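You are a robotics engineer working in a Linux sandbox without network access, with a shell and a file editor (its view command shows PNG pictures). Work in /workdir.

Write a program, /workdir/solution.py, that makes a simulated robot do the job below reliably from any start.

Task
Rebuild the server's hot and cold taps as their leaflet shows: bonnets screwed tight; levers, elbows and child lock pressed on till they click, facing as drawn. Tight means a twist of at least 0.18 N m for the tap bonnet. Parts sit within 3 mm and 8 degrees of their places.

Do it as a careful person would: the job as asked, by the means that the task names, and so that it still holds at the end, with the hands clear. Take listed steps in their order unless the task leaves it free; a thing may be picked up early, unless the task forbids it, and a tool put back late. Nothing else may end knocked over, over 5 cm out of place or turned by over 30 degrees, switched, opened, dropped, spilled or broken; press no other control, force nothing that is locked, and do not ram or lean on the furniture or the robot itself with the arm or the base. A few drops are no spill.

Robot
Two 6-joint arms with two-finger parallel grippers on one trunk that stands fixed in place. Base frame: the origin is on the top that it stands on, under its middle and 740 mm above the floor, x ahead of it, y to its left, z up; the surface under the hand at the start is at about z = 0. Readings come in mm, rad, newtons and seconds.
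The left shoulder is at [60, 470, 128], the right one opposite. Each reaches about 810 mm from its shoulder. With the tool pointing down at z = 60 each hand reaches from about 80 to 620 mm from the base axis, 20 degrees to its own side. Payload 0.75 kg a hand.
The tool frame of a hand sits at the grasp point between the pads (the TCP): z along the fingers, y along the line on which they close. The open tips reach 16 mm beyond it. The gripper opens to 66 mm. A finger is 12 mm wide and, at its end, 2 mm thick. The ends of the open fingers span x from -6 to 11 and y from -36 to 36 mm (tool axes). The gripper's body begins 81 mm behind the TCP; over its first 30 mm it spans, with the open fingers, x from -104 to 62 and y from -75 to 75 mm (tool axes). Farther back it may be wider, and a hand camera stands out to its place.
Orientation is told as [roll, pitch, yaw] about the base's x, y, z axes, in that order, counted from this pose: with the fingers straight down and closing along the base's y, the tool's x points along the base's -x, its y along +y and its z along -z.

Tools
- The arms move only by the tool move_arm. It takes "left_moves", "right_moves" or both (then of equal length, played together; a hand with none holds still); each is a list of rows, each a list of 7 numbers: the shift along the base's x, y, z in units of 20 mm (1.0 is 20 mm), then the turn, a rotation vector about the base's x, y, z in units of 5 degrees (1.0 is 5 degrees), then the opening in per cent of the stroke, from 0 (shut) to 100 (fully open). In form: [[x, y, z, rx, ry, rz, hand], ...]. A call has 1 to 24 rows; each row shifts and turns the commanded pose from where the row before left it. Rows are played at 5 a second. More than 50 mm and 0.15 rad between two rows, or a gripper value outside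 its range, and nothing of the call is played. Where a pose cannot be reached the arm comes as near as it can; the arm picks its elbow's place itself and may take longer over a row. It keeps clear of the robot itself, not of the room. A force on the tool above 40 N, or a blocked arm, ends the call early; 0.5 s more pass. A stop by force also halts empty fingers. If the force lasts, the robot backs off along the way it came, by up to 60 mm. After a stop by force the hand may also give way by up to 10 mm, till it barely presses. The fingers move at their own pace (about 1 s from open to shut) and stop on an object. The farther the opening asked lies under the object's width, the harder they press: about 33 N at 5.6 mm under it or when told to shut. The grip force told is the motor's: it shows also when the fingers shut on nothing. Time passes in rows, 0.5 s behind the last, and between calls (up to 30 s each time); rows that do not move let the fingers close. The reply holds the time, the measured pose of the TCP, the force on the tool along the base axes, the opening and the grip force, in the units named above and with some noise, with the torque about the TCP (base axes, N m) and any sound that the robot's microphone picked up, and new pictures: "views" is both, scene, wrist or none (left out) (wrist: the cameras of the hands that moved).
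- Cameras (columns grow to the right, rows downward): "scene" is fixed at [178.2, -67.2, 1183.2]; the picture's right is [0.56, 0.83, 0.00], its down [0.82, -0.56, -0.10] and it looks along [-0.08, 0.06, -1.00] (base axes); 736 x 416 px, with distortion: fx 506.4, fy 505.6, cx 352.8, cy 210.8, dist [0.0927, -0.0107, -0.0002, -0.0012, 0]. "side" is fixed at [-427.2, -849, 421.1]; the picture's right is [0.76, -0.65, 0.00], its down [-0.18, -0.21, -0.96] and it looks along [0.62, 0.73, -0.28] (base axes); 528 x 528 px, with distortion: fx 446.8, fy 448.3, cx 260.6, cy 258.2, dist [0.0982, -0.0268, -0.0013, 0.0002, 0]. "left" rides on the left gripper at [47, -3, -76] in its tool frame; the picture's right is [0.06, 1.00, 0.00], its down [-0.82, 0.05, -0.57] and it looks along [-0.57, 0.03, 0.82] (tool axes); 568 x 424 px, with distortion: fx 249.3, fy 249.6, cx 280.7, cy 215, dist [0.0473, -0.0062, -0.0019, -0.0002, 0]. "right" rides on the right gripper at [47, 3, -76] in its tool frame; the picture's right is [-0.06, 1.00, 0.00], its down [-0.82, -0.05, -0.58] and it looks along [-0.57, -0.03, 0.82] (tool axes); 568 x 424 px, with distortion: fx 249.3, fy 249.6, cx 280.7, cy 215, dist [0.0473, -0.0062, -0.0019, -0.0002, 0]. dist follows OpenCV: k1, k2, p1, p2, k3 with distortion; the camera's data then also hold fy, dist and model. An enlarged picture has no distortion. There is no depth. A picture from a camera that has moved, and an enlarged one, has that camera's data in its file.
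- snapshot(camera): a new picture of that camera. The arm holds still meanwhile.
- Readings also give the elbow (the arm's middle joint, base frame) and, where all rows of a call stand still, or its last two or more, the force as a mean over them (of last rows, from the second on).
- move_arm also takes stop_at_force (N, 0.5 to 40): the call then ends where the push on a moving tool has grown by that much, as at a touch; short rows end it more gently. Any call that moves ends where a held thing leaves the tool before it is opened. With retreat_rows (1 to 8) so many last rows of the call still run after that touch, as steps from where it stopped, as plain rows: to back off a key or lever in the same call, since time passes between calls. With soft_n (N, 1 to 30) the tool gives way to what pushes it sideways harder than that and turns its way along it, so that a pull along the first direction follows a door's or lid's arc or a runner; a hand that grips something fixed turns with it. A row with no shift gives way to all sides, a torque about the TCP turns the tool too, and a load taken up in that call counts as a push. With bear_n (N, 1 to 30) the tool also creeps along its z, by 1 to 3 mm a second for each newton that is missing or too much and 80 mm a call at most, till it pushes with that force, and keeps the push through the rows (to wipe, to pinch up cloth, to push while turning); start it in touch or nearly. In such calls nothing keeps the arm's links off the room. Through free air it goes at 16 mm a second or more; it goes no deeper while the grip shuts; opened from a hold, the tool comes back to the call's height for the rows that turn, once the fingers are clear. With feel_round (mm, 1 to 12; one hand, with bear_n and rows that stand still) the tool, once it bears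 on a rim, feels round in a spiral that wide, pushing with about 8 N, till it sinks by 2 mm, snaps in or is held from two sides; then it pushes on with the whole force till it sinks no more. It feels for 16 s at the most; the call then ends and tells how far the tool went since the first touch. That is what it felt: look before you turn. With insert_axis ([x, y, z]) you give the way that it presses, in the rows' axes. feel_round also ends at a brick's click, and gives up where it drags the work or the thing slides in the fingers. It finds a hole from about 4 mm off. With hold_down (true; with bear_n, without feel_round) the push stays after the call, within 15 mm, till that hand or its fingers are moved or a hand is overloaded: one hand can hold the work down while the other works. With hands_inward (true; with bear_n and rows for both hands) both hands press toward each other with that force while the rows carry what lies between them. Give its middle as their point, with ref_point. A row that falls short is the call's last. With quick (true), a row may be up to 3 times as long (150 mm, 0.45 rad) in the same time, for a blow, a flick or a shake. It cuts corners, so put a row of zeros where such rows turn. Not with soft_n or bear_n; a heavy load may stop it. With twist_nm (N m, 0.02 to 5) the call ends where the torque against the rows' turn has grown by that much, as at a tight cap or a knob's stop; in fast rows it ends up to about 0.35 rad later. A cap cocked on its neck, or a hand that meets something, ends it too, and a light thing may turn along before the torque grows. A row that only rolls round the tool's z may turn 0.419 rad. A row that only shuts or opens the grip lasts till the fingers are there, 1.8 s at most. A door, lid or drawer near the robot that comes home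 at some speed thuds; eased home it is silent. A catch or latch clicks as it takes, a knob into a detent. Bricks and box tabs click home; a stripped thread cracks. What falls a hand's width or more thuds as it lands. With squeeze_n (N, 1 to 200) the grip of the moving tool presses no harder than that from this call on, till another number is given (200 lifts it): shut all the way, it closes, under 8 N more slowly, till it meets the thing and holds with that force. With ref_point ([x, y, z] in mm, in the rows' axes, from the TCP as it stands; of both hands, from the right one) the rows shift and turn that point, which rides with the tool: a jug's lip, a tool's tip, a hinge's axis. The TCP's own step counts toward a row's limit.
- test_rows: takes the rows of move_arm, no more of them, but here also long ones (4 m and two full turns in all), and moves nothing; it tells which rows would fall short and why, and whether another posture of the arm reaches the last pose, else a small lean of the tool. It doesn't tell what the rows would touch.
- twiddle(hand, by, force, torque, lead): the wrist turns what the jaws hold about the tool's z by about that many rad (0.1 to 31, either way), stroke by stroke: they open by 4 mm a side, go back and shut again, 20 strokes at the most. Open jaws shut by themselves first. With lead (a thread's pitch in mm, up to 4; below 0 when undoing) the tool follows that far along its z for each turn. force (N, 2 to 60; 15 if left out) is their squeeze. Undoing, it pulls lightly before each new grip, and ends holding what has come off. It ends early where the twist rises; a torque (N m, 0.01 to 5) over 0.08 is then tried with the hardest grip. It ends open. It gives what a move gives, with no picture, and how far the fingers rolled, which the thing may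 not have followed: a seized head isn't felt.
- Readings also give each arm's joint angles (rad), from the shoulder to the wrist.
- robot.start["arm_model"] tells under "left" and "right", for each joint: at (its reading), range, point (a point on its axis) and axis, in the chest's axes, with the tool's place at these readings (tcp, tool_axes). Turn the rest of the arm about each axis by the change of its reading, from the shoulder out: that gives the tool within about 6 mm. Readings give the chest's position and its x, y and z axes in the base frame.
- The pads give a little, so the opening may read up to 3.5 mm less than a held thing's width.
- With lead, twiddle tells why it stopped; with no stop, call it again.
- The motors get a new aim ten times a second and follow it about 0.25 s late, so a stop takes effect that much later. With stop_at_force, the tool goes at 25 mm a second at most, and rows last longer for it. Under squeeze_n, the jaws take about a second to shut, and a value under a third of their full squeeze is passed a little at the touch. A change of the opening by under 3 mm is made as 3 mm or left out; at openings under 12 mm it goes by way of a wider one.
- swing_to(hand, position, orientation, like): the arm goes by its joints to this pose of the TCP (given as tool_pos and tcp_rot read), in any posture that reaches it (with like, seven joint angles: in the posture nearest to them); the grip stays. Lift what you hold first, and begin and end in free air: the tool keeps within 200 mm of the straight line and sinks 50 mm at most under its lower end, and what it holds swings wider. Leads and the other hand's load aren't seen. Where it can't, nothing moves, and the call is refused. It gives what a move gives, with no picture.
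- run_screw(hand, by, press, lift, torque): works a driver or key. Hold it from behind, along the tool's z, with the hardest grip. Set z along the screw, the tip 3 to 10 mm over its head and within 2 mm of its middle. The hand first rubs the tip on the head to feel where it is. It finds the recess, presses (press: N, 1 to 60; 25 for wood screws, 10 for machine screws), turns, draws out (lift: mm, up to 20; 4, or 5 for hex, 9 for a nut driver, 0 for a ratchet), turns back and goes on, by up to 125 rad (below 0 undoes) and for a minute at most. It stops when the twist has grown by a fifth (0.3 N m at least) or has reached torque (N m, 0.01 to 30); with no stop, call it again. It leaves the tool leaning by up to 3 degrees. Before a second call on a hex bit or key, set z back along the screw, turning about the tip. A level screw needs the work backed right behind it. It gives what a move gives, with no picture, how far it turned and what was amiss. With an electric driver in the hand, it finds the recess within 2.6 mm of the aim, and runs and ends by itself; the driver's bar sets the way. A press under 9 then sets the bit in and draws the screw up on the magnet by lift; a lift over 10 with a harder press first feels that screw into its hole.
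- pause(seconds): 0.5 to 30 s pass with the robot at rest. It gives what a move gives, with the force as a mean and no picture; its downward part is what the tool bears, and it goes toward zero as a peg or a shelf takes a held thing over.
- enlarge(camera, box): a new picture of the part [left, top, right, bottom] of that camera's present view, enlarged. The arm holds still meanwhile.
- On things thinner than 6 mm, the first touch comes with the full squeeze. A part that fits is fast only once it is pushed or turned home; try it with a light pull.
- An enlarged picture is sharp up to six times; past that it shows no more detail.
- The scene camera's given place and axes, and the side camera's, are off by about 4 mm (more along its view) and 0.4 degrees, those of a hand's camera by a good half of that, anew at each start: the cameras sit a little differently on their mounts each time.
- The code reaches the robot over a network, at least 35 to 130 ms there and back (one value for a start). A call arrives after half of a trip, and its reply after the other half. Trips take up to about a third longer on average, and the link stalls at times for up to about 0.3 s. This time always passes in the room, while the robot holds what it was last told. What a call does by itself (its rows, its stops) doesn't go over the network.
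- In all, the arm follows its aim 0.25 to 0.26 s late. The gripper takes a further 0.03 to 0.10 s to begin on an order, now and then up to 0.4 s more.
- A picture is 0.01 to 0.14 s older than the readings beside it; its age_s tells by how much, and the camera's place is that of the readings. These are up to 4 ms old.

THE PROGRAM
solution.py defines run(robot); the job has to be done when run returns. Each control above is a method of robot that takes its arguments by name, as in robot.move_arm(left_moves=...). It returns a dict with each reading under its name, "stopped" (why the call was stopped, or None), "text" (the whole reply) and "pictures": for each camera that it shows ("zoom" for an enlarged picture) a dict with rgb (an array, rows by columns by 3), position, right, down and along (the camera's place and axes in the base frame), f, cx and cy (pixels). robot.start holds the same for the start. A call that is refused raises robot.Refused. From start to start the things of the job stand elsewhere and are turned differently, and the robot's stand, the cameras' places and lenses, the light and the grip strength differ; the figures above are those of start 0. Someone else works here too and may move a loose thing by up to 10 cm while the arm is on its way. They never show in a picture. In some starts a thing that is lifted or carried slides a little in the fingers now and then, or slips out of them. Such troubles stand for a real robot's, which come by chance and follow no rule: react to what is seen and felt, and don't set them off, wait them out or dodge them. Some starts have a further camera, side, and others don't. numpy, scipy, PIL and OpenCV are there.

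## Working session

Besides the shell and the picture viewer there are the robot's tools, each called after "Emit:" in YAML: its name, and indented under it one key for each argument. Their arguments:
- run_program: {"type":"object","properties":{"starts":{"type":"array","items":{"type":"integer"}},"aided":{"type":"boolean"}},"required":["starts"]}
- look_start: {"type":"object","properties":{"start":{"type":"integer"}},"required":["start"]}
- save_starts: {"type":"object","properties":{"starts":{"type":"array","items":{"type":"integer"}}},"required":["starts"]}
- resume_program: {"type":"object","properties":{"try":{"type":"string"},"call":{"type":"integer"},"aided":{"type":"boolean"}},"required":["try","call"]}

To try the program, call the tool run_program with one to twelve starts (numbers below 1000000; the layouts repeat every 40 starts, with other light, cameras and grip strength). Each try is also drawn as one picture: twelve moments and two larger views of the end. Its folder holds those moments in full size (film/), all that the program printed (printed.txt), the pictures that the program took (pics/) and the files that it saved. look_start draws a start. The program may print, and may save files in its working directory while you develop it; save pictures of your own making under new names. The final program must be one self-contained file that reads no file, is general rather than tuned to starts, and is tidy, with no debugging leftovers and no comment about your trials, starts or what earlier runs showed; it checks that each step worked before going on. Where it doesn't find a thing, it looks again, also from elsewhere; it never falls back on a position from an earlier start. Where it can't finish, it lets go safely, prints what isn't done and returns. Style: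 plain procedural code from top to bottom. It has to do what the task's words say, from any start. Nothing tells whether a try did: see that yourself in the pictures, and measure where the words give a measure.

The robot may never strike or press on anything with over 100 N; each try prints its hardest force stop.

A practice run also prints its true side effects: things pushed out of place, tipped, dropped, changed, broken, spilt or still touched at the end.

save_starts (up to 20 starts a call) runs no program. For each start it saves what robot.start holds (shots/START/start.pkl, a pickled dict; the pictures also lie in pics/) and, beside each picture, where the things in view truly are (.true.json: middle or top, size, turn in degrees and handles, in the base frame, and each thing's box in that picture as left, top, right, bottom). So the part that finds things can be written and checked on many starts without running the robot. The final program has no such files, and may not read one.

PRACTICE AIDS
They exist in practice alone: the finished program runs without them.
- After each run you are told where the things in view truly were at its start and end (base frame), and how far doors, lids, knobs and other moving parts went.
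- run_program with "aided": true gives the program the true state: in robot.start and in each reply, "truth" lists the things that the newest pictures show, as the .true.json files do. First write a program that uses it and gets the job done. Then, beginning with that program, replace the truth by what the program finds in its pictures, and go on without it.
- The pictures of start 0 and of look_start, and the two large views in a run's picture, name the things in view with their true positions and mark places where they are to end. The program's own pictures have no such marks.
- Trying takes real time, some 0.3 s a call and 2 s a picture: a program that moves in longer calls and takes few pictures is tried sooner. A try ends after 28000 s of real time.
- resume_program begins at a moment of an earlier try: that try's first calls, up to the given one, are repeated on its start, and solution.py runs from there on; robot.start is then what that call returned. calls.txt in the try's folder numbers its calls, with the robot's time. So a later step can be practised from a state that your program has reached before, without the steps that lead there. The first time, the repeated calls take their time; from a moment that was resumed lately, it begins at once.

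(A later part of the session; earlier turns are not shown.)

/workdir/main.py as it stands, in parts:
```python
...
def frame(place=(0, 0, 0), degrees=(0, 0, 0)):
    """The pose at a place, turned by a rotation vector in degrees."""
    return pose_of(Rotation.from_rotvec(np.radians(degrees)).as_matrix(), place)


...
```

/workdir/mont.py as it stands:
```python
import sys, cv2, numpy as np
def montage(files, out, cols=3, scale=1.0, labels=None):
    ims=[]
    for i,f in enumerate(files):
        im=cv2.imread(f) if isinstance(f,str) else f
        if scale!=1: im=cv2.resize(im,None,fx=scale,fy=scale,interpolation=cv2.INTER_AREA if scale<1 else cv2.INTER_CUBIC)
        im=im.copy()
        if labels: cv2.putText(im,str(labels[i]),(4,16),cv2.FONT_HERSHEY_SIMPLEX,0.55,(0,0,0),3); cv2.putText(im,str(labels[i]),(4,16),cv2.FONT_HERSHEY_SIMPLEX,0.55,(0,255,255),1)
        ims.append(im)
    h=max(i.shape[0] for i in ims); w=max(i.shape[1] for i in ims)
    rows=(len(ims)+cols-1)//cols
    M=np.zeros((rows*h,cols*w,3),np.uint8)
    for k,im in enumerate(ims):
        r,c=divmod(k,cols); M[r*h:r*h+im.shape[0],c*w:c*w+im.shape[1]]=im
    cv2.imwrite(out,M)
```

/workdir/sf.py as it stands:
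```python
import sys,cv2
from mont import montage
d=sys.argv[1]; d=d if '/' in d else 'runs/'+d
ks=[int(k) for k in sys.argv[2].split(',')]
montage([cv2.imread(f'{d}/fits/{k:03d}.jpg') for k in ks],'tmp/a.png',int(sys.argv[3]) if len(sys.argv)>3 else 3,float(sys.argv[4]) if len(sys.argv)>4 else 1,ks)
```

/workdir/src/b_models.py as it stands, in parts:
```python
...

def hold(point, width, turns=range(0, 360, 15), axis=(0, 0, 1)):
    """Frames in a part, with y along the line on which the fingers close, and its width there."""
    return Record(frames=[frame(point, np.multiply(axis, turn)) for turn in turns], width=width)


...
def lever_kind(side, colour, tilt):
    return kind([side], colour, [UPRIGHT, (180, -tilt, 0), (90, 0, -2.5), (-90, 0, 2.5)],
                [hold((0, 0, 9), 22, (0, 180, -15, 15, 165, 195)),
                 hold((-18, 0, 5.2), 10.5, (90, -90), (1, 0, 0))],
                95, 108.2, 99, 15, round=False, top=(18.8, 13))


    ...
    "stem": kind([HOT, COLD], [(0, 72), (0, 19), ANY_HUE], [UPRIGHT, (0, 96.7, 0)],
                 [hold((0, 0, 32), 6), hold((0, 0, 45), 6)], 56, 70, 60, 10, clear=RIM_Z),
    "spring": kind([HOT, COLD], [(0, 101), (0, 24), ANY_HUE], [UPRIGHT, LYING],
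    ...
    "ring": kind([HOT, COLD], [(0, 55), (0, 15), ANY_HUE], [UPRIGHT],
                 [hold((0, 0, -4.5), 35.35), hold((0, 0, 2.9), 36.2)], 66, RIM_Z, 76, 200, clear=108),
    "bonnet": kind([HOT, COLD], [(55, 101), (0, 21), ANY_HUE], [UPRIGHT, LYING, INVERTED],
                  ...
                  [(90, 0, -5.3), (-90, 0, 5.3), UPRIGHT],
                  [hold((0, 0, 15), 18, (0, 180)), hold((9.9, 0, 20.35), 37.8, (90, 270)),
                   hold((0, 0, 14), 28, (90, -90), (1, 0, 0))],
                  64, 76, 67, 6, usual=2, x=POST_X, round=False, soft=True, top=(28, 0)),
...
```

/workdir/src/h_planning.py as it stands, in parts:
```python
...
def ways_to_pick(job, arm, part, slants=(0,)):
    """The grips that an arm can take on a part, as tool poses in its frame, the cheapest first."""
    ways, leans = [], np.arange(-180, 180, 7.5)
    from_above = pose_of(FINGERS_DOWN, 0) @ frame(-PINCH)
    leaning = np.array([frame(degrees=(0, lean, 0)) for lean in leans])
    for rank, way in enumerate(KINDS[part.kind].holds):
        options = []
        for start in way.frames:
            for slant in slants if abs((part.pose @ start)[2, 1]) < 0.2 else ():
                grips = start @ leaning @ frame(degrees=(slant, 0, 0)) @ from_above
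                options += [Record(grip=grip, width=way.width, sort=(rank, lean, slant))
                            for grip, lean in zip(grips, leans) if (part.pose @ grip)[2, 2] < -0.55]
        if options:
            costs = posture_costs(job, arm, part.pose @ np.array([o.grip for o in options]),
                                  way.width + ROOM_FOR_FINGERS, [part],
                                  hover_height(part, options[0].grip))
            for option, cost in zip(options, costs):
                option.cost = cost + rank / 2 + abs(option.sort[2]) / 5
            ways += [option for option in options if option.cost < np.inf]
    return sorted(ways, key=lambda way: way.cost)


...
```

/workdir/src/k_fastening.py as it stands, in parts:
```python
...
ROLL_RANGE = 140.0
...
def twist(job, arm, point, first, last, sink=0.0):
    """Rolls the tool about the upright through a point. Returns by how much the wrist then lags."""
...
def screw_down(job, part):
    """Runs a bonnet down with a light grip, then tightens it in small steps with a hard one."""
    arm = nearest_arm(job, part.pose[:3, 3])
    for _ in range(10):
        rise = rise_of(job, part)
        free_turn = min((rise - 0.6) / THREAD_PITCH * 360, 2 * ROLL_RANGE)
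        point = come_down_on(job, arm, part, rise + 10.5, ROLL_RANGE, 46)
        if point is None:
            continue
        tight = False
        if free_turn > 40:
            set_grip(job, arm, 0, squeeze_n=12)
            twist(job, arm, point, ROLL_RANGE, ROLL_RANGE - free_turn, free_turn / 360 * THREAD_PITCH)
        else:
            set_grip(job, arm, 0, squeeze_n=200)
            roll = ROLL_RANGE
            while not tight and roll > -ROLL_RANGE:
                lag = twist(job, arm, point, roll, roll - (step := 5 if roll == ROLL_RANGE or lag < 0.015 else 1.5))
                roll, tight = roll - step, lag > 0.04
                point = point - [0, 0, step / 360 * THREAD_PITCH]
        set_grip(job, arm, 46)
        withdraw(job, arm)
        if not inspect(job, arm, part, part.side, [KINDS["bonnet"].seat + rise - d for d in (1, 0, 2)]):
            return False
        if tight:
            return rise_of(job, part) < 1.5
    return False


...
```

```bash
cd /workdir && python - <<'E'
import re
p='src/b_models.py'; s=open(p).read()
s=s.replace('''def hold(point, width, turns=range(0, 360, 15), axis=(0, 0, 1)):
    """Frames in a part, with y along the line on which the fingers close, and its width there."""
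    return Record(frames=[frame(point, np.multiply(axis, turn)) for turn in turns], width=width)
''','''def hold(point, width, turns=range(0, 360, 15), axis=(0, 0, 1), cost=0.0):
    """Frames in a part, with y along the line on which the fingers close, and its width there."""
    return Record(frames=[frame(point, np.multiply(axis, turn)) for turn in turns], width=width,
                  cost=cost)
''')
s=s.replace("hold((-18, 0, 5.2), 10.5, (90, -90), (1, 0, 0))]","hold((-18, 0, 5.2), 10.5, (90, -90), (1, 0, 0), 0.5)]")
s=s.replace("hold((0, 0, 45), 6)]","hold((0, 0, 45), 6, cost=0.5)]")
s=s.replace("hold((0, 0, 2.9), 36.2)]","hold((0, 0, 2.9), 36.2, cost=6)]")
s=s.replace("hold((9.9, 0, 20.35), 37.8, (90, 270)),","hold((9.9, 0, 20.35), 37.8, (90, 270), cost=0.5),")
s=s.replace("hold((0, 0, 14), 28, (90, -90), (1, 0, 0))]","hold((0, 0, 14), 28, (90, -90), (1, 0, 0), 1)]")
open(p,'w').write(s)
p='src/h_planning.py'; s=open(p).read()
s=s.replace("option.cost = cost + rank / 2 + abs","option.cost = cost + way.cost + abs")
open(p,'w').write(s)
p='src/k_fastening.py'; s=open(p).read()
s=s.replace('''            roll = ROLL_RANGE
            while not tight and roll > -ROLL_RANGE:
                lag = twist(job, arm, point, roll, roll - (step := 5 if roll == ROLL_RANGE or lag < 0.015 else 1.5))
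''','''            roll, lag = ROLL_RANGE, 0.0
            while not tight and roll > -ROLL_RANGE:
                step = 5 if lag < 0.015 else 1.5
                lag = twist(job, arm, point, roll, roll - step)
''')
open(p,'w').write(s)
E
python build.py; cat t31.py; ls runs | tail -5
```

```text
from ds import *
import time,sys,os
from multiprocessing import Pool
def things(s):
    f='tmp/things%d.pkl'%s
    if os.path.exists(f): return pickle.load(open(f,'rb'))
    job,vs=load(s,('scene','tile','close')); job.dropped=set()
    sc=vs[0]; f0=locate(sc,UNIT,[job.unit],15,2,(15,15,5,.5,.5,2)); fix=job.unit@inv(f0.pose); sc.pose=fix@sc.pose
    g=locate(sc,SHAPES['leaflet'],[frame((x,y,0),(0,0,a)) for x in (400,500) for y in (-150,0,150) for a in range(-12,13,3)],85,6,(15,15,.1,.01,.01,5),keep=5)
    job.things=[thing('leaflet',g.pose,doubt=10)]
    for v in vs[1:]:
        for a,(q,w) in zip(job.arms,v.qs): a.q=q
        if v.cam=='scene': v.pose=fix@v.pose
        scan(job,v)
    pickle.dump(job,open(f,'wb')); return job
STEPS=[(k,[HOT,COLD]) for k in('cup','stem','spring','ring','bonnet','elbow')]+[('red lever',[HOT]),('blue lever',[COLD]),('lock',[HOT])]
def one(s):
    job=things(s); job.failed_grips=[]; t0=time.process_time(); out=[]
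    job.things=[p for p in job.things if p.quality>.6 or p.kind=='block']
    for name,sides in STEPS:
        sides=list(sides); o=name+':'
        for k in range(6):
            if not sides: break
            if not loose(job,name): o+=' none'; break
            pl=choose_plan(job,name)
            if pl is None: o+=' NOPLAN%s'%[place_of(p).round().astype(int).tolist() for p in loose(job,name)]; break
            c=goal_costs(job,pl.arm,pl.part,pl.way.grip,pl.way.width,pl.target); g=pl.target.poses[c.argmin()]
            l=[int(angle_between((T@pl.way.grip)[:3,2],[0,0,-1])) for T in (pl.part.pose,g)]
            o+=' %s%.1f%s(%d,%d%s)'%('' if pl.target.side else 'R',pl.cost,'h%d'%pl.way.sort[0] if pl.way.sort[0] else '',*l,'t' if pl.target.side and pl.target.extra[c.argmin()] else '')
            if pl.target.side: pl.part.side=pl.target.side; pl.part.pose=seat_of(job,name,pl.part.side,71 if name=='bonnet' else None); pl.part.doubt=0; sides.remove(pl.part.side)
            else: pl.part.pose=g
        out.append(o)
    return '%d %ds '%(s,time.process_time()-t0)+' | '.join(out)
if __name__=='__main__':
  with Pool(2) as p:
    for r in p.imap(one,STARTS): print(r)
032_start228
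032_start229
032_start231
032_start232
032_start234
```

Emit:
run_program:
  starts: [0,7]
  aided: true

```text
start 0: the program ran to its end; ended at 3650 s after 1521 calls; force stops 2, the hardest at 47 N; side effects: none; picture: runs/033_start0/film.png
truly, at the start (base frame, mm): valve cup middle [96.0, 118.0, 10.0], turned -171.0 degrees; valve stem middle [361.0, 198.0, 26.0], turned 149.0 degrees; valve spring middle [339.0, 261.0, 8.0], turned 134.0 degrees; sealing ring middle [232.0, 350.0, 21.0], turned -78.0 degrees; valve cup middle [100.0, -5.0, 10.0], turned 144.0 degrees; valve stem middle [191.0, -127.0, 26.0], turned -122.0 degrees; valve spring middle [279.0, 195.0, 8.0], turned -139.0 degrees; sealing ring middle [286.0, -285.0, 21.0], turned -69.0 degrees; tap bonnet middle [28.0, 94.0, 12.0], turned 93.0 degrees; red tap lever middle [6.0, -300.0, 13.0], turned -27.0 degrees; inlet elbow middle [350.0, 362.0, 8.0], turned -113.0 degrees; tap bonnet middle [121.0, -113.0, 12.0], turned -75.0 degrees; blue tap lever middle [45.0, 306.0, 10.0], turned -4.0 degrees; inlet elbow middle [22.0, -90.0, 8.0], turned 131.0 degrees; child lock button middle [121.0, 62.0, 7.0], turned 55.0 degrees; tap parts block middle [242.0, 303.0, 10.0], turned -78.0 degrees
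truly, at the end (base frame, mm): valve cup middle [192.0, 88.0, 60.0], turned -155.0 degrees; valve stem middle [192.0, 88.0, 82.0], turned 121.0 degrees; valve spring middle [193.0, 89.0, 81.0], turned 112.0 degrees; sealing ring middle [239.0, 366.0, 27.0], turned -31.0 degrees; valve cup middle [192.0, -8.0, 60.0], turned 118.0 degrees; valve stem middle [192.0, -8.0, 82.0], turned -122.0 degrees; sealing ring middle [294.0, -300.0, 27.0], turned -149.0 degrees; tap bonnet middle [28.0, 94.0, 12.0], turned 93.0 degrees; red tap lever middle [6.0, -300.0, 13.0], turned -27.0 degrees; inlet elbow middle [350.0, 362.0, 8.0], turned -113.0 degrees; tap bonnet middle [121.0, -113.0, 12.0], turned -75.0 degrees; blue tap lever middle [45.0, 306.0, 10.0], turned -4.0 degrees; inlet elbow middle [22.0, -90.0, 8.0], turned 131.0 degrees; child lock button middle [121.0, 62.0, 7.0], turned 55.0 degrees; tap parts block middle [243.0, 300.0, 10.0], turned -78.0 degrees; tap parts block middle [269.0, -238.0, 10.0], turned -70.0 degrees
Not done: ring, bonnet, elbow, red lever, blue lever, lock

start 7: the program ran to its end; ended at 3975 s after 1453 calls; force stops 0; side effects: none; picture: runs/033_start7/film.png
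truly, at the start (base frame, mm): valve cup middle [66.0, 206.0, 10.0], turned 124.0 degrees; valve stem middle [314.0, 200.0, 26.0], turned -116.0 degrees; valve spring middle [209.0, 404.0, 8.0], turned -6.0 degrees; sealing ring middle [342.0, 362.0, 21.0], turned -97.0 degrees; valve cup middle [171.0, -272.0, 10.0], turned -142.0 degrees; valve stem middle [374.0, -46.0, 26.0], turned 0.0 degrees; valve spring middle [62.0, -269.0, 8.0], turned -26.0 degrees; sealing ring middle [296.0, -256.0, 21.0], turned -92.0 degrees; tap bonnet middle [108.0, 75.0, 12.0], turned -32.0 degrees; red tap lever middle [14.0, -160.0, 13.0], turned 107.0 degrees; inlet elbow middle [381.0, 142.0, 8.0], turned -23.0 degrees; tap bonnet middle [233.0, -385.0, 12.0], turned -156.0 degrees; blue tap lever middle [202.0, 316.0, 10.0], turned -126.0 degrees; inlet elbow middle [421.0, -132.0, 8.0], turned 164.0 degrees; child lock button middle [147.0, -98.0, 7.0], turned -65.0 degrees; tap parts block middle [337.0, 314.0, 10.0], turned -97.0 degrees
truly, at the end (base frame, mm): valve cup middle [242.0, 88.0, 60.0], turned 145.0 degrees; valve stem middle [314.0, 200.0, 26.0], turned -116.0 degrees; valve spring middle [209.0, 404.0, 8.0], turned -6.0 degrees; sealing ring middle [342.0, 362.0, 21.0], turned -97.0 degrees; valve cup middle [241.0, -10.0, 87.0], turned -132.0 degrees; valve stem middle [374.0, -46.0, 26.0], turned 0.0 degrees; valve spring middle [62.0, -269.0, 8.0], turned -26.0 degrees; sealing ring middle [296.0, -256.0, 21.0], turned -92.0 degrees; tap bonnet middle [108.0, 75.0, 12.0], turned -32.0 degrees; red tap lever middle [14.0, -160.0, 13.0], turned 107.0 degrees; inlet elbow middle [381.0, 142.0, 8.0], turned -23.0 degrees; tap bonnet middle [233.0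, -385.0, 12.0], turned -156.0 degrees; blue tap lever middle [202.0, 316.0, 10.0], turned -126.0 degrees; inlet elbow middle [421.0, -132.0, 8.0], turned 164.0 degrees; child lock button middle [147.0, -98.0, 7.0], turned -65.0 degrees; tap parts block middle [337.0, 314.0, 10.0], turned -97.0 degrees
Not done: cup, stem, spring, ring, bonnet, elbow, red lever, blue lever, lock
```

```bash
cd /workdir; head -c 9000 runs/033_start0/out.txt
```

```text
  46.6 #23 CALIB True [197.7, 42.3, 0.0] [[0.2, 0.2, 0.1, 1.7, -0.4, 0.4], [0.6, -0.2, -0.1, -0.6, -2.8, 3.1]]
  88.5 #43  closer red lever[17, -295, 13] q0.60 -> ['red lever[14, -299, 13] q1.05n'] pic1
  88.5 #43 SEARCHED all missing [] ['leaflet[491, 146, 132] q1.00', 'bonnet[128, -111, 11] q0.89', 'elbow[29, -89, 10] q0.81 up0.0', 'stem[199, -124, 26] q0.80', 'block[277, -237, 8] q0.75', 'ring[295, -282, 20] q0.77', 'block[248, 305, 9] q0.68', 'blue lever[50, 307, 9] q0.93', 'bonnet[34, 95, 11] q0.91', 'cup[102, 120, 10] q0.78', 'ring[236, 351, 20] q0.77', 'elbow[354, 363, 10] q0.87 up0.0', 'spring[285, 198, 7] q0.82', 'cup[107, -4, 10] q0.81', 'spring[344, 264, 7] q0.79', 'stem[366, 201, 26] q0.74', 'lock[127, 64, 7] q0.70', 'red lever[14, -299, 13] q1.05n']
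  88.5 #43 STEP cup cpu 33
 103.5 #47  closer cup[102, 120, 10] q0.78 -> ['cup[107, -4, 10] q0.81', 'cup[100, 119, 11] q1.07n'] pic2
 103.5 #47 == cup[100, 119, 11] q1.07n side 1 left cost 0.5 0.0 sort [0, 0, 0] q [-1.5, 0.2, 2.0, 0.0, 0.9, 0.1]
 108.3 #49   look True q0.86 col0.94 d [-0.1, 0.4, 0.2] pic3
 110.4 #51   look True q0.86 col0.92 d [0.1, 0.0, -0.5] pic4
 113.8 #54   grip w17.6 f3.8 miss [0.7, 0.9]
 117.1 #57   held q0.76 w17.4 d [-0.1, 0.1, -0.7] [0, 0, 0] pic5 
 119.2 #59   held q0.70 w17.4 d [0.3, -0.1, -0.5] [0, 0, 0] pic6 
 120.5 #61   held q0.65 w17.4 d [-0.1, 0.1, 0.1] [0, 0, 0] pic7 
 126.3 #63   lowered True us q0.70 [-0.5, -0.2, 0.1] from [0.1, 0.1, 0.1] to [0.6, 0.6, -1.5] dF [-6, 17, -2] w17.4 lean 0
 130.6 #67   INSPECT cup 1 True q0.47 col0.71 [0.1, -0.0, 0.8] tilt0 turn0 us q0.77 [-0.5, -0.3, 0.8] pic8 TRUE [192, 88] z[50, 70] yaw-154 tilt0
 133.7 #69  closer cup[107, -4, 10] q0.81 -> ['cup[106, -4, 10] q1.07n'] pic9
 133.7 #69 == cup[106, -4, 10] q1.07n side -1 left cost 0.7 0.2 sort [0, 0, 0] q [-1.5, 0.5, 1.5, 0.0, 1.1, -0.7]
 138.5 #71   look True q0.83 col0.88 d [-0.6, 0.1, 0.1] pic10
 140.6 #73   look True q0.80 col0.88 d [0.1, 0.4, -0.5] pic11
 144.0 #76   grip w18.9 f5.4 miss [0.6, 0.1]
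 147.1 #79   held q0.51 w16.6 d [-0.8, 0.2, 1.1] [0, 3, 0] pic12 
 149.7 #81   held q0.65 w16.6 d [1.0, -0.0, -1.1] [0, -2, 0] pic13 
 151.2 #83   held q0.57 w16.6 d [0.1, 0.0, -0.3] [0, 0, 0] pic14 
 157.8 #86   lowered True us q0.69 [0.2, -0.1, -0.1] from [-0.0, -0.3, -0.2] to [0.2, -0.4, -1.0] dF [0, 0, 3] w16.6 lean 0
 162.1 #90   INSPECT cup -1 True q0.70 col0.68 [-0.5, -0.2, -0.5] tilt0 turn0 us q0.82 [0.6, -0.2, 0.4] pic15 TRUE [191, -8] z[50, 70] yaw117 tilt0
 162.1 #90 STEP stem cpu 43
 166.7 #92  closer stem[366, 201, 26] q0.74 -> ['stem[199, -124, 26] q0.80', 'stem[365, 202, 26] q1.00n'] pic16
 166.7 #92 == stem[365, 202, 26] q1.00n side 1 left cost 0.1 0.0 sort [0, 0, 0] q [-0.7, 0.3, 1.8, -0.0, 1.0, 0.1]
 170.4 #94   look True q0.80 col1.00 d [-0.2, -0.1, 0.0] pic17
 171.9 #96   look True q0.82 col1.00 d [-0.0, 0.2, -0.6] pic18
 176.8 #100   grip w5.0 f10.9 miss [1.4, 0.1]
 180.0 #103   held q0.78 w5.1 d [0.1, 0.2, -0.4] [0, 0, 0] pic19 
 182.7 #105   held q0.77 w5.1 d [-0.0, -0.0, 0.4] [0, 0, 0] pic20 
 184.0 #107   held q0.79 w5.1 d [-0.1, 0.0, 0.0] [0, 0, 0] pic21 
 185.5 #109   held q0.78 w5.1 d [-0.0, -0.1, 0.2] [0, 0, 0] pic22 
 193.1 #113   lowered True us q0.75 [-0.4, -0.3, 0.3] from [0.1, -0.0, -0.0] to [-0.2, 0.4, -0.1] dF [0, 2, 7] w5.1 lean 0
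 197.3 #117   INSPECT stem 1 True q0.66 col1.00 [0.3, 0.1, 0.3] tilt0 turn0 us q0.75 [-0.4, -0.5, 0.7] pic23 TRUE [192, 88] z[56, 108] yaw121 tilt0
 209.3 #121  closer stem[199, -124, 26] q0.80 -> ['stem[198, -124, 26] q1.02n'] pic24
 209.3 #121 == stem[198, -124, 26] q1.02n side -1 right cost 0.1 0.0 sort [0, 0, 0] q [1.2, 0.2, 1.9, -0.0, 1.0, -0.1]
 213.0 #123   look True q0.84 col1.00 d [0.1, -0.3, 0.5] pic25
 214.4 #125   look True q0.82 col1.00 d [-0.2, -0.1, 0.1] pic26
 218.0 #128   grip w5.1 f11.6 miss [0.3, 1.5]
 221.2 #131   held q0.77 w5.1 d [0.1, -0.0, -0.1] [0, -1, 0] pic27 
 223.5 #133   held q0.69 w5.1 d [0.1, -0.1, 0.1] [0, 0, 0] pic28 
 224.9 #135   held q0.75 w5.1 d [-0.2, 0.0, 0.2] [0, 0, 0] pic29 
 226.2 #137   held q0.69 w5.1 d [0.2, 0.0, -0.4] [0, 0, 0] pic30 
 234.8 #142   lowered True us q0.80 [-0.0, -0.2, 0.8] from [-0.0, -0.2, -0.3] to [0.8, 0.1, 1.0] dF [1, 8, 7] w5.1 lean 0
 239.0 #146   INSPECT stem -1 True q0.79 col1.00 [-0.1, 0.1, 0.1] tilt0 turn0 us q0.80 [-0.1, -0.1, 0.6] pic31 TRUE [192, -8] z[56, 108] yaw-122 tilt0
 239.0 #146 STEP spring cpu 51
 251.1 #149  closer spring[285, 198, 7] q0.82 -> ['spring[344, 264, 7] q0.79', 'spring[284, 199, 7] q0.78n'] pic32
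 254.5 #151  closer spring[344, 264, 7] q0.79 -> ['spring[284, 199, 7] q0.78n', 'spring[343, 265, 7] q0.94n'] pic33
 254.5 #151 == spring[284, 199, 7] q0.78n side -1 left cost 0.4 0.2 sort [0, 0, 0] q [-0.9, 0.2, 2.0, -0.0, 0.9, -0.1]
 258.1 #153   look True q0.51 col0.75 d [0.5, -0.4, -1.2] pic34
 260.4 #155   look True q0.60 col0.88 d [0.7, -0.5, -2.0] pic35
 263.6 #158   grip w13.3 f9.6 miss [0.7, 0.7]
 267.1 #161   held q0.71 w13.1 d [1.2, 0.4, -1.4] [-1, 2, 0] pic36 
 270.0 #163   held q0.78 w13.1 d [0.1, 0.1, 0.0] [0, -1, 0] pic37 
 271.4 #165   held q0.72 w13.1 d [0.1, 0.0, -0.3] [0, 0, 0] pic38 
 279.9 #170   lowered True us q0.77 [0.5, -0.2, 0.1] from [-0.2, 0.1, 0.3] to [0.7, 0.7, 0.2] dF [-4, 13, 2] w13.1 lean 0
 284.1 #174   INSPECT spring -1 True q0.65 col1.00 [-0.1, 1.2, -1.1] tilt1 turn0 us q0.82 [0.6, -0.3, 0.1] pic39 TRUE [191, -7] z[73, 89] yaw-171 tilt0
 284.1 #174 == spring[343, 265, 7] q0.94n side 1 left cost 0.4 0.2 sort [0, 0, 0] q [-0.6, 0.2, 2.0, 0.0, 0.9, -0.1]
 288.8 #176   look True q0.52 col0.75 d [0.4, -0.4, -1.6] pic40
 291.1 #178   look True q0.53 col0.88 d [1.1, -0.3, -1.9] pic41
 294.2 #181   grip w13.0 f3.9 miss [0.6, 0.5]
 297.7 #184   held q0.79 w12.5 d [-2.2, 0.6, -1.3] [-1, -31, 0] pic42 
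 301.1 #186   held q0.72 w12.5 d [-0.5, -0.0, -0.6] [0, 0, 0] pic43 
 302.4 #188   held q0.68 w12.5 d [-0.2, -0.0, 0.5] [0, 0, 0] pic44 
 309.8 #192   lowered True us q0.81 [-0.5, -0.5, -0.5] from [-0.1, 0.2, -0.7] to [0.3, 0.7, 5.1] dF [1, -3, 14] w12.6 lean 31
 311.2 #193   <move_arm> {} heard: thud
 315.0 #196   INSPECT spring 1 False q0.36 col0.88 [-0.4, 0.5, -0.2] tilt0 turn0 us q0.76 [-0.4, 0.1, 0.6] pic45 TRUE [191, -7] z[73, 89] yaw-171 tilt0
 320.4 #211 SEARCHED ['spring'] missing [] ['spring[207, 296, 6] q0.79 up-0.0']
 351.7 #213  closer spring[207, 296, 6] q0.79 up-0.0 -> ['spring[208, 303, 7] q0.72 up0.0n'] pic46
 351.7 #213 == spring[208, 303, 7] q0.72 up0.0n side 1 left cost 8.7 3.9 sort [0, 68, 0] q [-1.0, -0.4, 2.8, 0.4, 0.4, -0.8]
 359.3 #215   look True q0.46 col0.69 d [-1.4, -5.6, -1.1] pic47
 361.8 #217   look True q0.36 col0.79 d [1.5, 0.1, -0.8] pic48
 363.6 #218   <move_arm> {} stopped in row 3 (left hand): the force on the tool passed its limit at 47 N  [cmd=meas]
 366.5 #220 MOVE FAILED
 371.7 #222  closer spring[208, 297, 5] q0.72 up0.0 -> ['spring[207, 302, 7] q0.79 up-0.0n'] pic49
 371.7 #222 == spring[207, 302, 7] q0.79 up-0.0n side 1 left cost 12.0 7.1 sort [0, 68, 0] q [-1.0, -0.4, 2.8, 0.4, 0.4, -0.7]
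 381.4 #224   look True q0.51 col0.56 d [0.0, -5.4, -1.5] pic50
 383.9 #226   look True q0.49 col0.71 d [-0.3, 0.3, 0.8] pic51
 387.4 #229   <move_arm> {} stopped in row 1 (left hand): the force on the tool passed its limit at 40 N  [cmd=meas]
 388.7 #230   grip w12.3 f8.0 miss [2.3, 3.3]
 391.8 #233   held q0.60 w12.3 d [-0.5, -0.1, 0.4] [0, -4, 1] pic52 
 391.8 #233 PUT BACK spring
 398.3 #237 MOVE FAILED
 405.0 #239  closer spring[207, 297, 6] q1.00 up0.0 -> ['spring[207, 303, 7] q0.75 up0.0n'] pic53
 405.0 #239 == spring[207, 303, 7] q0.75 up0.0n side 1 left cost 12.7 7.9 sort [0, 68, 0] q [-1.0, -0.4, 2.8, 0.4, 0.4, -0.7]
 411.8 #241   look True q0.50 col0.58 d [-0.4, -4.3, -0.5] pic54
 414.1 #243   look True q0.51 col0.69 d [0.2, -0.1, -0.2] pic55
 420.9 #250   grip w12.5 f10.3 miss [1.6, 1.2]
 424.3 #253   held q0.66 w12.3 d [0.1, -0.1, -0.3] [0, 0, 1] pic56 
 428.8 #255   held q0.77 w12.3 d [-0.4, -0.0, 1.2] [0, -3, 0] pic57 
 430.1 #257   held q0.73 w12.3 d [-0.2, -0.1, -0.1] [0, -1, 0] pic58 
 439.1 #263   lowered True us q0.79 [-0.3, -0.3, -1.0] from [-0.4, 0.3, -0.3] to [-0.2, 1.5, -1.1] dF [8, -7, 1] w12.3 lean 70
 445.3 #267   INSPECT spring 1 True q0.72 col0.95 [0.5, 1.4, 1.4] tilt0 turn0 us q0.73 [-0.7, -0.4, 0.7] pic59 TRUE [193, 89] z[73, 89] yaw112 tilt0
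 445.3 #267 STEP ring cpu 108
 455.9 #270  closer ring[295, -282, 20] q0.77 -> ['ring[234, 352, 20] q0.89n', 'ring[295, -282, 22] q0.95n'] pic60
 455.9 #270 == ring[295, -282, 22] q0.95n side -1 right cost 0.8 0.4 sort [0, 0, 0] q [0.7, 0.0, 2.2, -0.0, 0.8, 0.2]
 459.6 #272   look True q0.68 col0.97 d [0.2, -0.2, 0.2] pic61
 461.6 #274   look True q0.69 col0.99 d [0.1, -0.1, -0.5] pic62
 464.7 #277   grip w35.8 f1.0 miss [0.3, 0.7]
 468.0 #280   NOT HELD q0.12 w35.4 d [0.0, -0.0, -0.0] [0, 0, 0] pic63 TRUE [286, -286] z[18, 23] yaw-86 tilt0
 468.0 #280 PUT BACK ring
 473.2 #283 MOVE FAILED
 476.1 #285  closer ring[295, -283, 21] q1.00 -> ['ring[234, 352, 20] q0.89n'] pic64
 476.1 #285
```

```bash
cd /workdir && head -c 5000 runs/033_start7/out.txt; tail -5 runs/033_start7/out.txt
```

```text
  47.5 #23 CALIB True [239.3, 38.6, 0.0] [[-1.5, 0.5, 0.0, 2.8, -1.2, -2.0], [-0.6, 0.4, -0.3, -0.3, 2.6, 0.5]]
  87.3 #41  closer lock[141, -98, 7] q0.65 -> ['lock[143, -98, 7] q1.09n'] pic1
  87.3 #41 SEARCHED all missing [] ['leaflet[539, 103, 132] q1.00', 'blue lever[204, 314, 9] q0.95', 'elbow[414, -137, 10] q0.88 up-0.0', 'block[339, 310, 8] q0.76', 'stem[368, -51, 26] q0.92', 'stem[314, 196, 26] q0.89', 'spring[212, 403, 7] q0.86', 'elbow[379, 138, 10] q0.85 up0.0', 'ring[345, 358, 20] q0.83', 'bonnet[106, 76, 11] q0.90', 'red lever[7, -158, 13] q0.86', 'cup[66, 207, 10] q0.82', 'block[290, -209, 9] q0.77', 'bonnet[222, -386, 11] q0.92', 'cup[162, -272, 10] q0.82', 'ring[287, -258, 20] q0.74', 'spring[53, -266, 7] q0.87', 'lock[143, -98, 7] q1.09n']
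  87.3 #41 STEP cup cpu 32
 100.9 #45  closer cup[66, 207, 10] q0.82 -> ['cup[162, -272, 10] q0.82', 'cup[65, 206, 11] q1.06n'] pic2
 100.9 #45 == cup[65, 206, 11] q1.06n side 1 left cost 0.5 0.0 sort [0, 0, 0] q [-1.6, -0.0, 2.4, 0.0, 0.8, 0.0]
 104.0 #47   look True q0.87 col0.95 d [-0.2, 0.2, 0.5] pic3
 106.1 #49   look True q0.87 col0.96 d [-0.3, 0.3, -0.5] pic4
 108.9 #51   grip w17.2 f2.9 miss [1.0, 0.2]
 111.9 #54   held q0.75 w16.1 d [-0.1, 0.1, -0.2] [0, 0, 0] pic5 
 114.6 #56   held q0.75 w16.1 d [0.1, 0.0, -0.1] [0, 0, 0] pic6 
 116.0 #58   held q0.69 w16.1 d [-0.1, 0.0, 0.1] [0, 0, 0] pic7 
 122.5 #61   lowered True us q0.71 [-0.2, -0.1, 0.6] from [0.3, 0.2, -0.5] to [0.4, 1.4, -0.8] dF [-7, 13, 1] w15.8 lean 0
 126.3 #65   INSPECT cup 1 True q0.47 col0.85 [0.1, -0.0, 0.7] tilt0 turn0 us q0.75 [-0.0, -0.1, 0.3] pic8 TRUE [242, 88] z[50, 70] yaw145 tilt0
 137.3 #68  closer cup[162, -272, 10] q0.82 -> ['cup[166, -273, 11] q1.01n'] pic9
 137.3 #68 == cup[166, -273, 11] q1.01n side -1 right cost 0.5 0.0 sort [0, 0, 0] q [1.1, -0.2, 2.5, -0.0, 0.8, 0.0]
 139.8 #70   look True q0.86 col0.94 d [-0.2, -0.4, 1.7] pic10
 141.9 #72   look True q0.85 col0.90 d [-0.1, 0.2, -0.8] pic11
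 145.7 #76   grip w19.1 f0.1 miss [1.0, 0.1]
 148.7 #79   held q0.61 w15.4 d [3.1, 0.3, -4.1] [0, 5, 1] pic12 
 151.9 #81   held q0.73 w15.4 d [-0.0, -0.0, 0.3] [0, 0, 1] pic13 
 153.3 #83   held q0.71 w15.4 d [0.0, -0.0, -0.1] [0, 0, 1] pic14 
 163.3 #90   lowered True us q0.79 [-0.3, -0.1, -0.2] from [0.1, 0.4, 1.6] to [-0.4, -0.6, 2.8] dF [2, 6, 3] w15.6 lean 5
 168.0 #94   INSPECT cup -1 False q0.30 col0.90 [0.4, -1.0, -1.3] tilt0 turn0 us q0.72 [-0.3, -0.0, 0.3] pic15 TRUE [241, -10] z[71, 102] yaw-132 tilt40
1415.7 #542 SEARCHED ['cup'] missing ['cup'] []
2713.1 #1005 SEARCHED ['cup'] missing ['cup'] []
3975.2 #1453 SEARCHED ['cup'] missing ['cup'] []
3975.2 #1453 INSTALL FAILED cup
3975.2 #1453 END cpu 636
1415.7 #542 SEARCHED ['cup'] missing ['cup'] []
2713.1 #1005 SEARCHED ['cup'] missing ['cup'] []
3975.2 #1453 SEARCHED ['cup'] missing ['cup'] []
3975.2 #1453 INSTALL FAILED cup
3975.2 #1453 END cpu 636
```

```bash
cd /workdir && tail -c +9000 runs/033_start0/out.txt | cut -c1-170 | head -70; python sf.py 033_start0 34,35,36,40,41,42,61,62,63 3 0.7
```

```text
5 == ring[234, 352, 20] q0.89n side -1 left cost 1.1 0.7 sort [0, 0, 0] q [-0.6, -0.2, 2.5, 0.0, 0.8, -0.1]
 485.9 #288   look True q0.70 col1.00 d [2.2, 0.9, 0.5] pic65
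 487.9 #290   look True q0.68 col1.00 d [-0.5, 0.1, -0.4] pic66
 491.3 #293   grip w35.0 f0.8 miss [0.7, 0.9]
 494.6 #296   NOT HELD q0.15 w34.9 d [0.0, 0.0, 0.0] [0, 0, 0] pic67 TRUE [235, 350] z[18, 23] yaw-75 tilt0
 494.6 #296 PUT BACK ring
 500.6 #299 MOVE FAILED
 502.8 #301  closer ring[236, 353, 20] q1.00 -> [] pic68
1562.0 #710 SEARCHED ['ring'] missing ['ring'] []
2652.1 #1130 SEARCHED ['ring'] missing ['ring'] []
3647.5 #1520 SEARCHED ['ring'] missing ['ring'] []
3647.5 #1520 INSTALL FAILED ring
3650.2 #1521 END cpu 416
```

View /workdir/tmp/a.png

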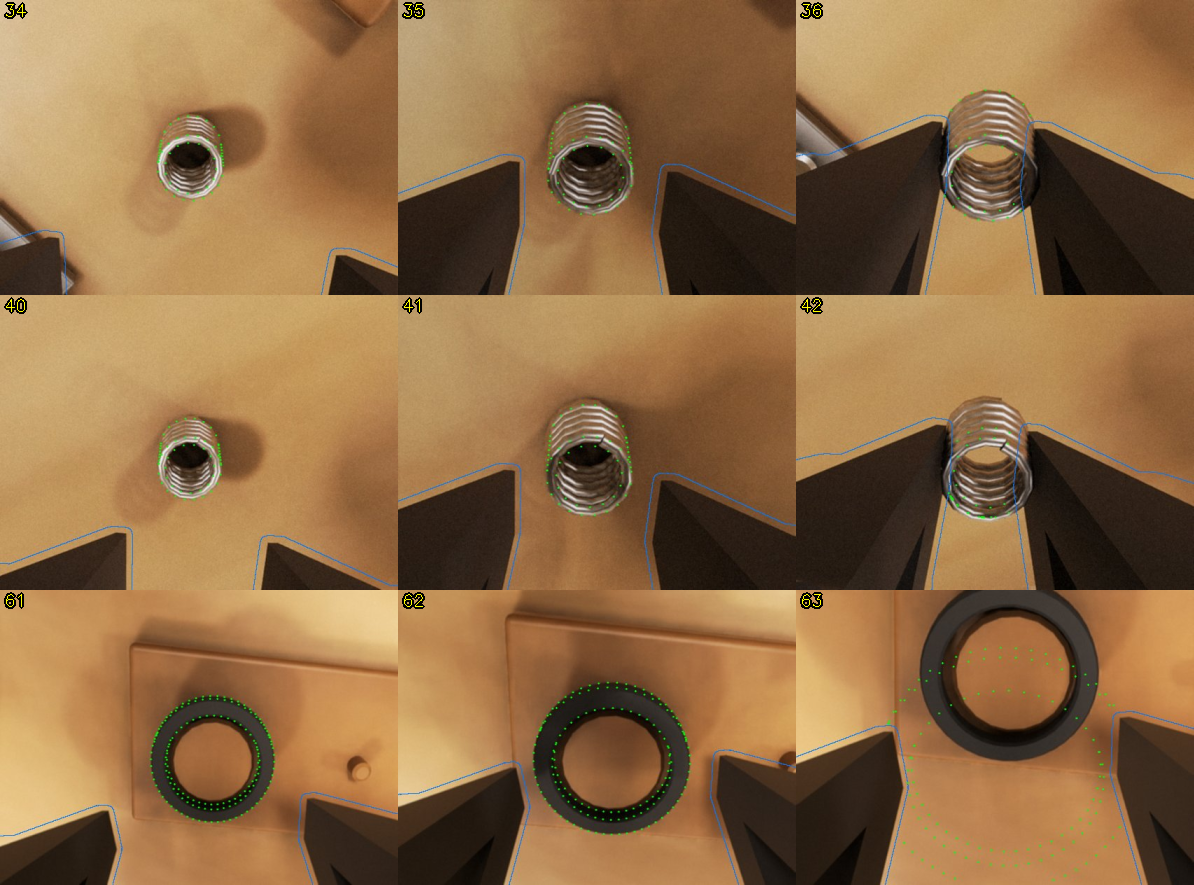

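```bash
cd /workdir && python sf.py 033_start7 4,5,7,8,11,12,13,14,15 3 0.7
```

```text
(no output)
```

View /workdir/tmp/a.png

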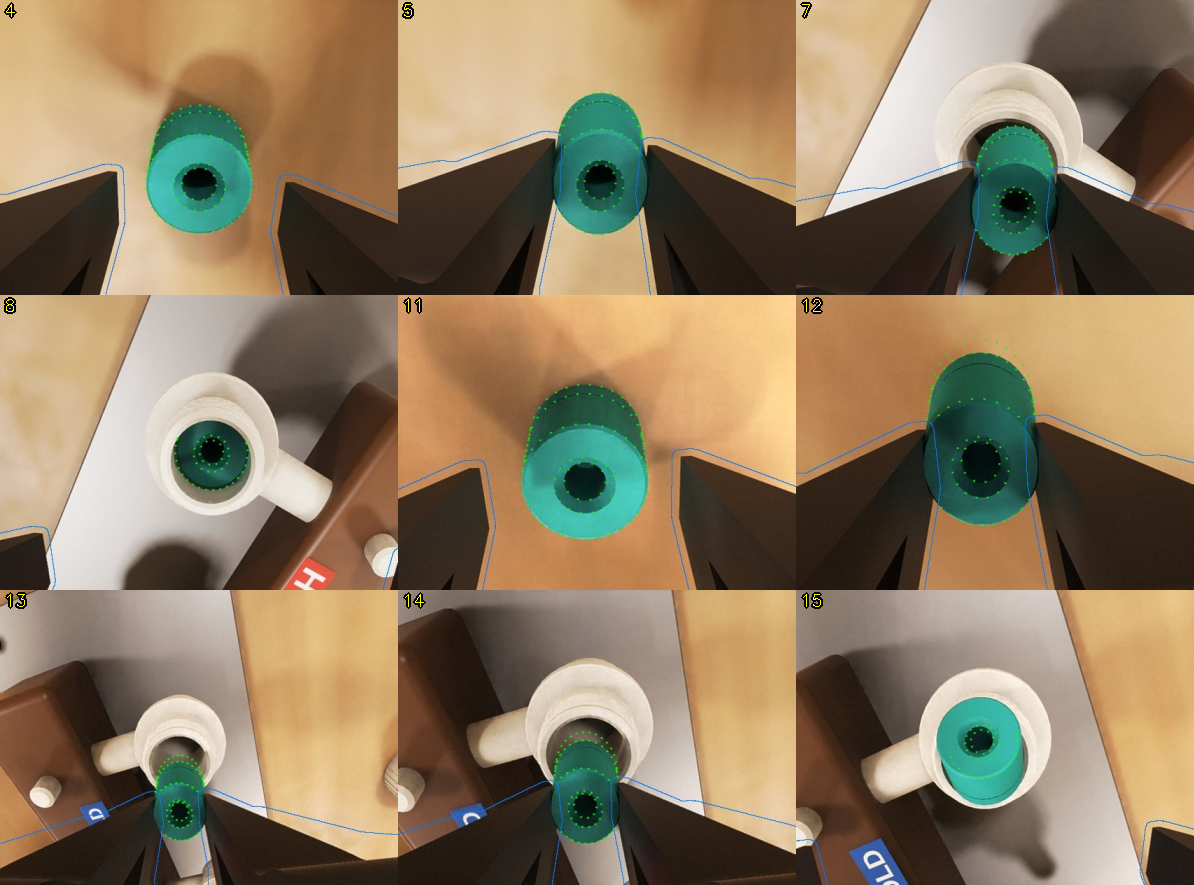

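```bash
cd /workdir && grep -il "wall" exp*.py; grep -l "ring" exp*.py | xargs ls -la | awk '{print $5,$9}' | tr '\n' ' '; echo; for d in runs/0*; do n=$(grep -c -i "ring" $d/out.txt 2>/dev/null); [ "$n" -gt 3 ] 2>/dev/null && echo -n "$d:$n "; done; echo; head -3 exp1[0-7].py | cut -c1-220
```

```text
1284 exp10.py 1857 exp11.py 1670 exp13.py 1276 exp14.py 2520 exp19.py 7069 exp3.py 3735 exp4.py 2455 exp5.py 1748 exp6.py 2072 exp8.py 996 exp9.py 
runs/011_start0:34 runs/013_start0:35 runs/013_start120:25 runs/013_start40:25 runs/013_start80:25 runs/014_start0:18 runs/014_start40:10 runs/014_start80:8 runs/015_start0:11 runs/015_start40:9 runs/018_start0:17 runs/018_start40:17 runs/018_start7:17 runs/019_start0:25 runs/020_start0:8 runs/023_start0:25 runs/024_start0:12 runs/026_start0:15 runs/033_start0:29 
==> exp10.py <==
from exp9 import *
def resume(robot,path):
    robot=H.Proxy(robot); H.instrument(M); exp3.fit=M.fit

==> exp11.py <==
from exp10 import *
from exp10 import _sg
def rt(arm): 

==> exp12.py <==
from exp3 import *
def run(robot):
    S=int(os.getcwd().split('start')[-1]); V=S//40

==> exp13.py <==
from exp10 import *
from exp10 import _sg
exp3.set_grip=_sg

==> exp14.py <==
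from exp10 import *
from exp10 import _sg
exp3.set_grip=_sg

==> exp15.py <==
from exp14 import *
from exp10 import _sg
def screw(job,arm,part,u,side,z,force=12,twist=.3,n=6):

==> exp16.py <==
from exp14 import *
from exp10 import _sg
def lying(c,yaw,up): return frame((c[0],c[1],8.8),(0,0,yaw))@frame(degrees=(90*up,0,0))@frame(degrees=(0,0,-5.3*up))@frame((-10,0,-14))@frame((0,up*0,0))

==> exp17.py <==
from exp16 import *
from exp10 import _sg
def run(robot):
```

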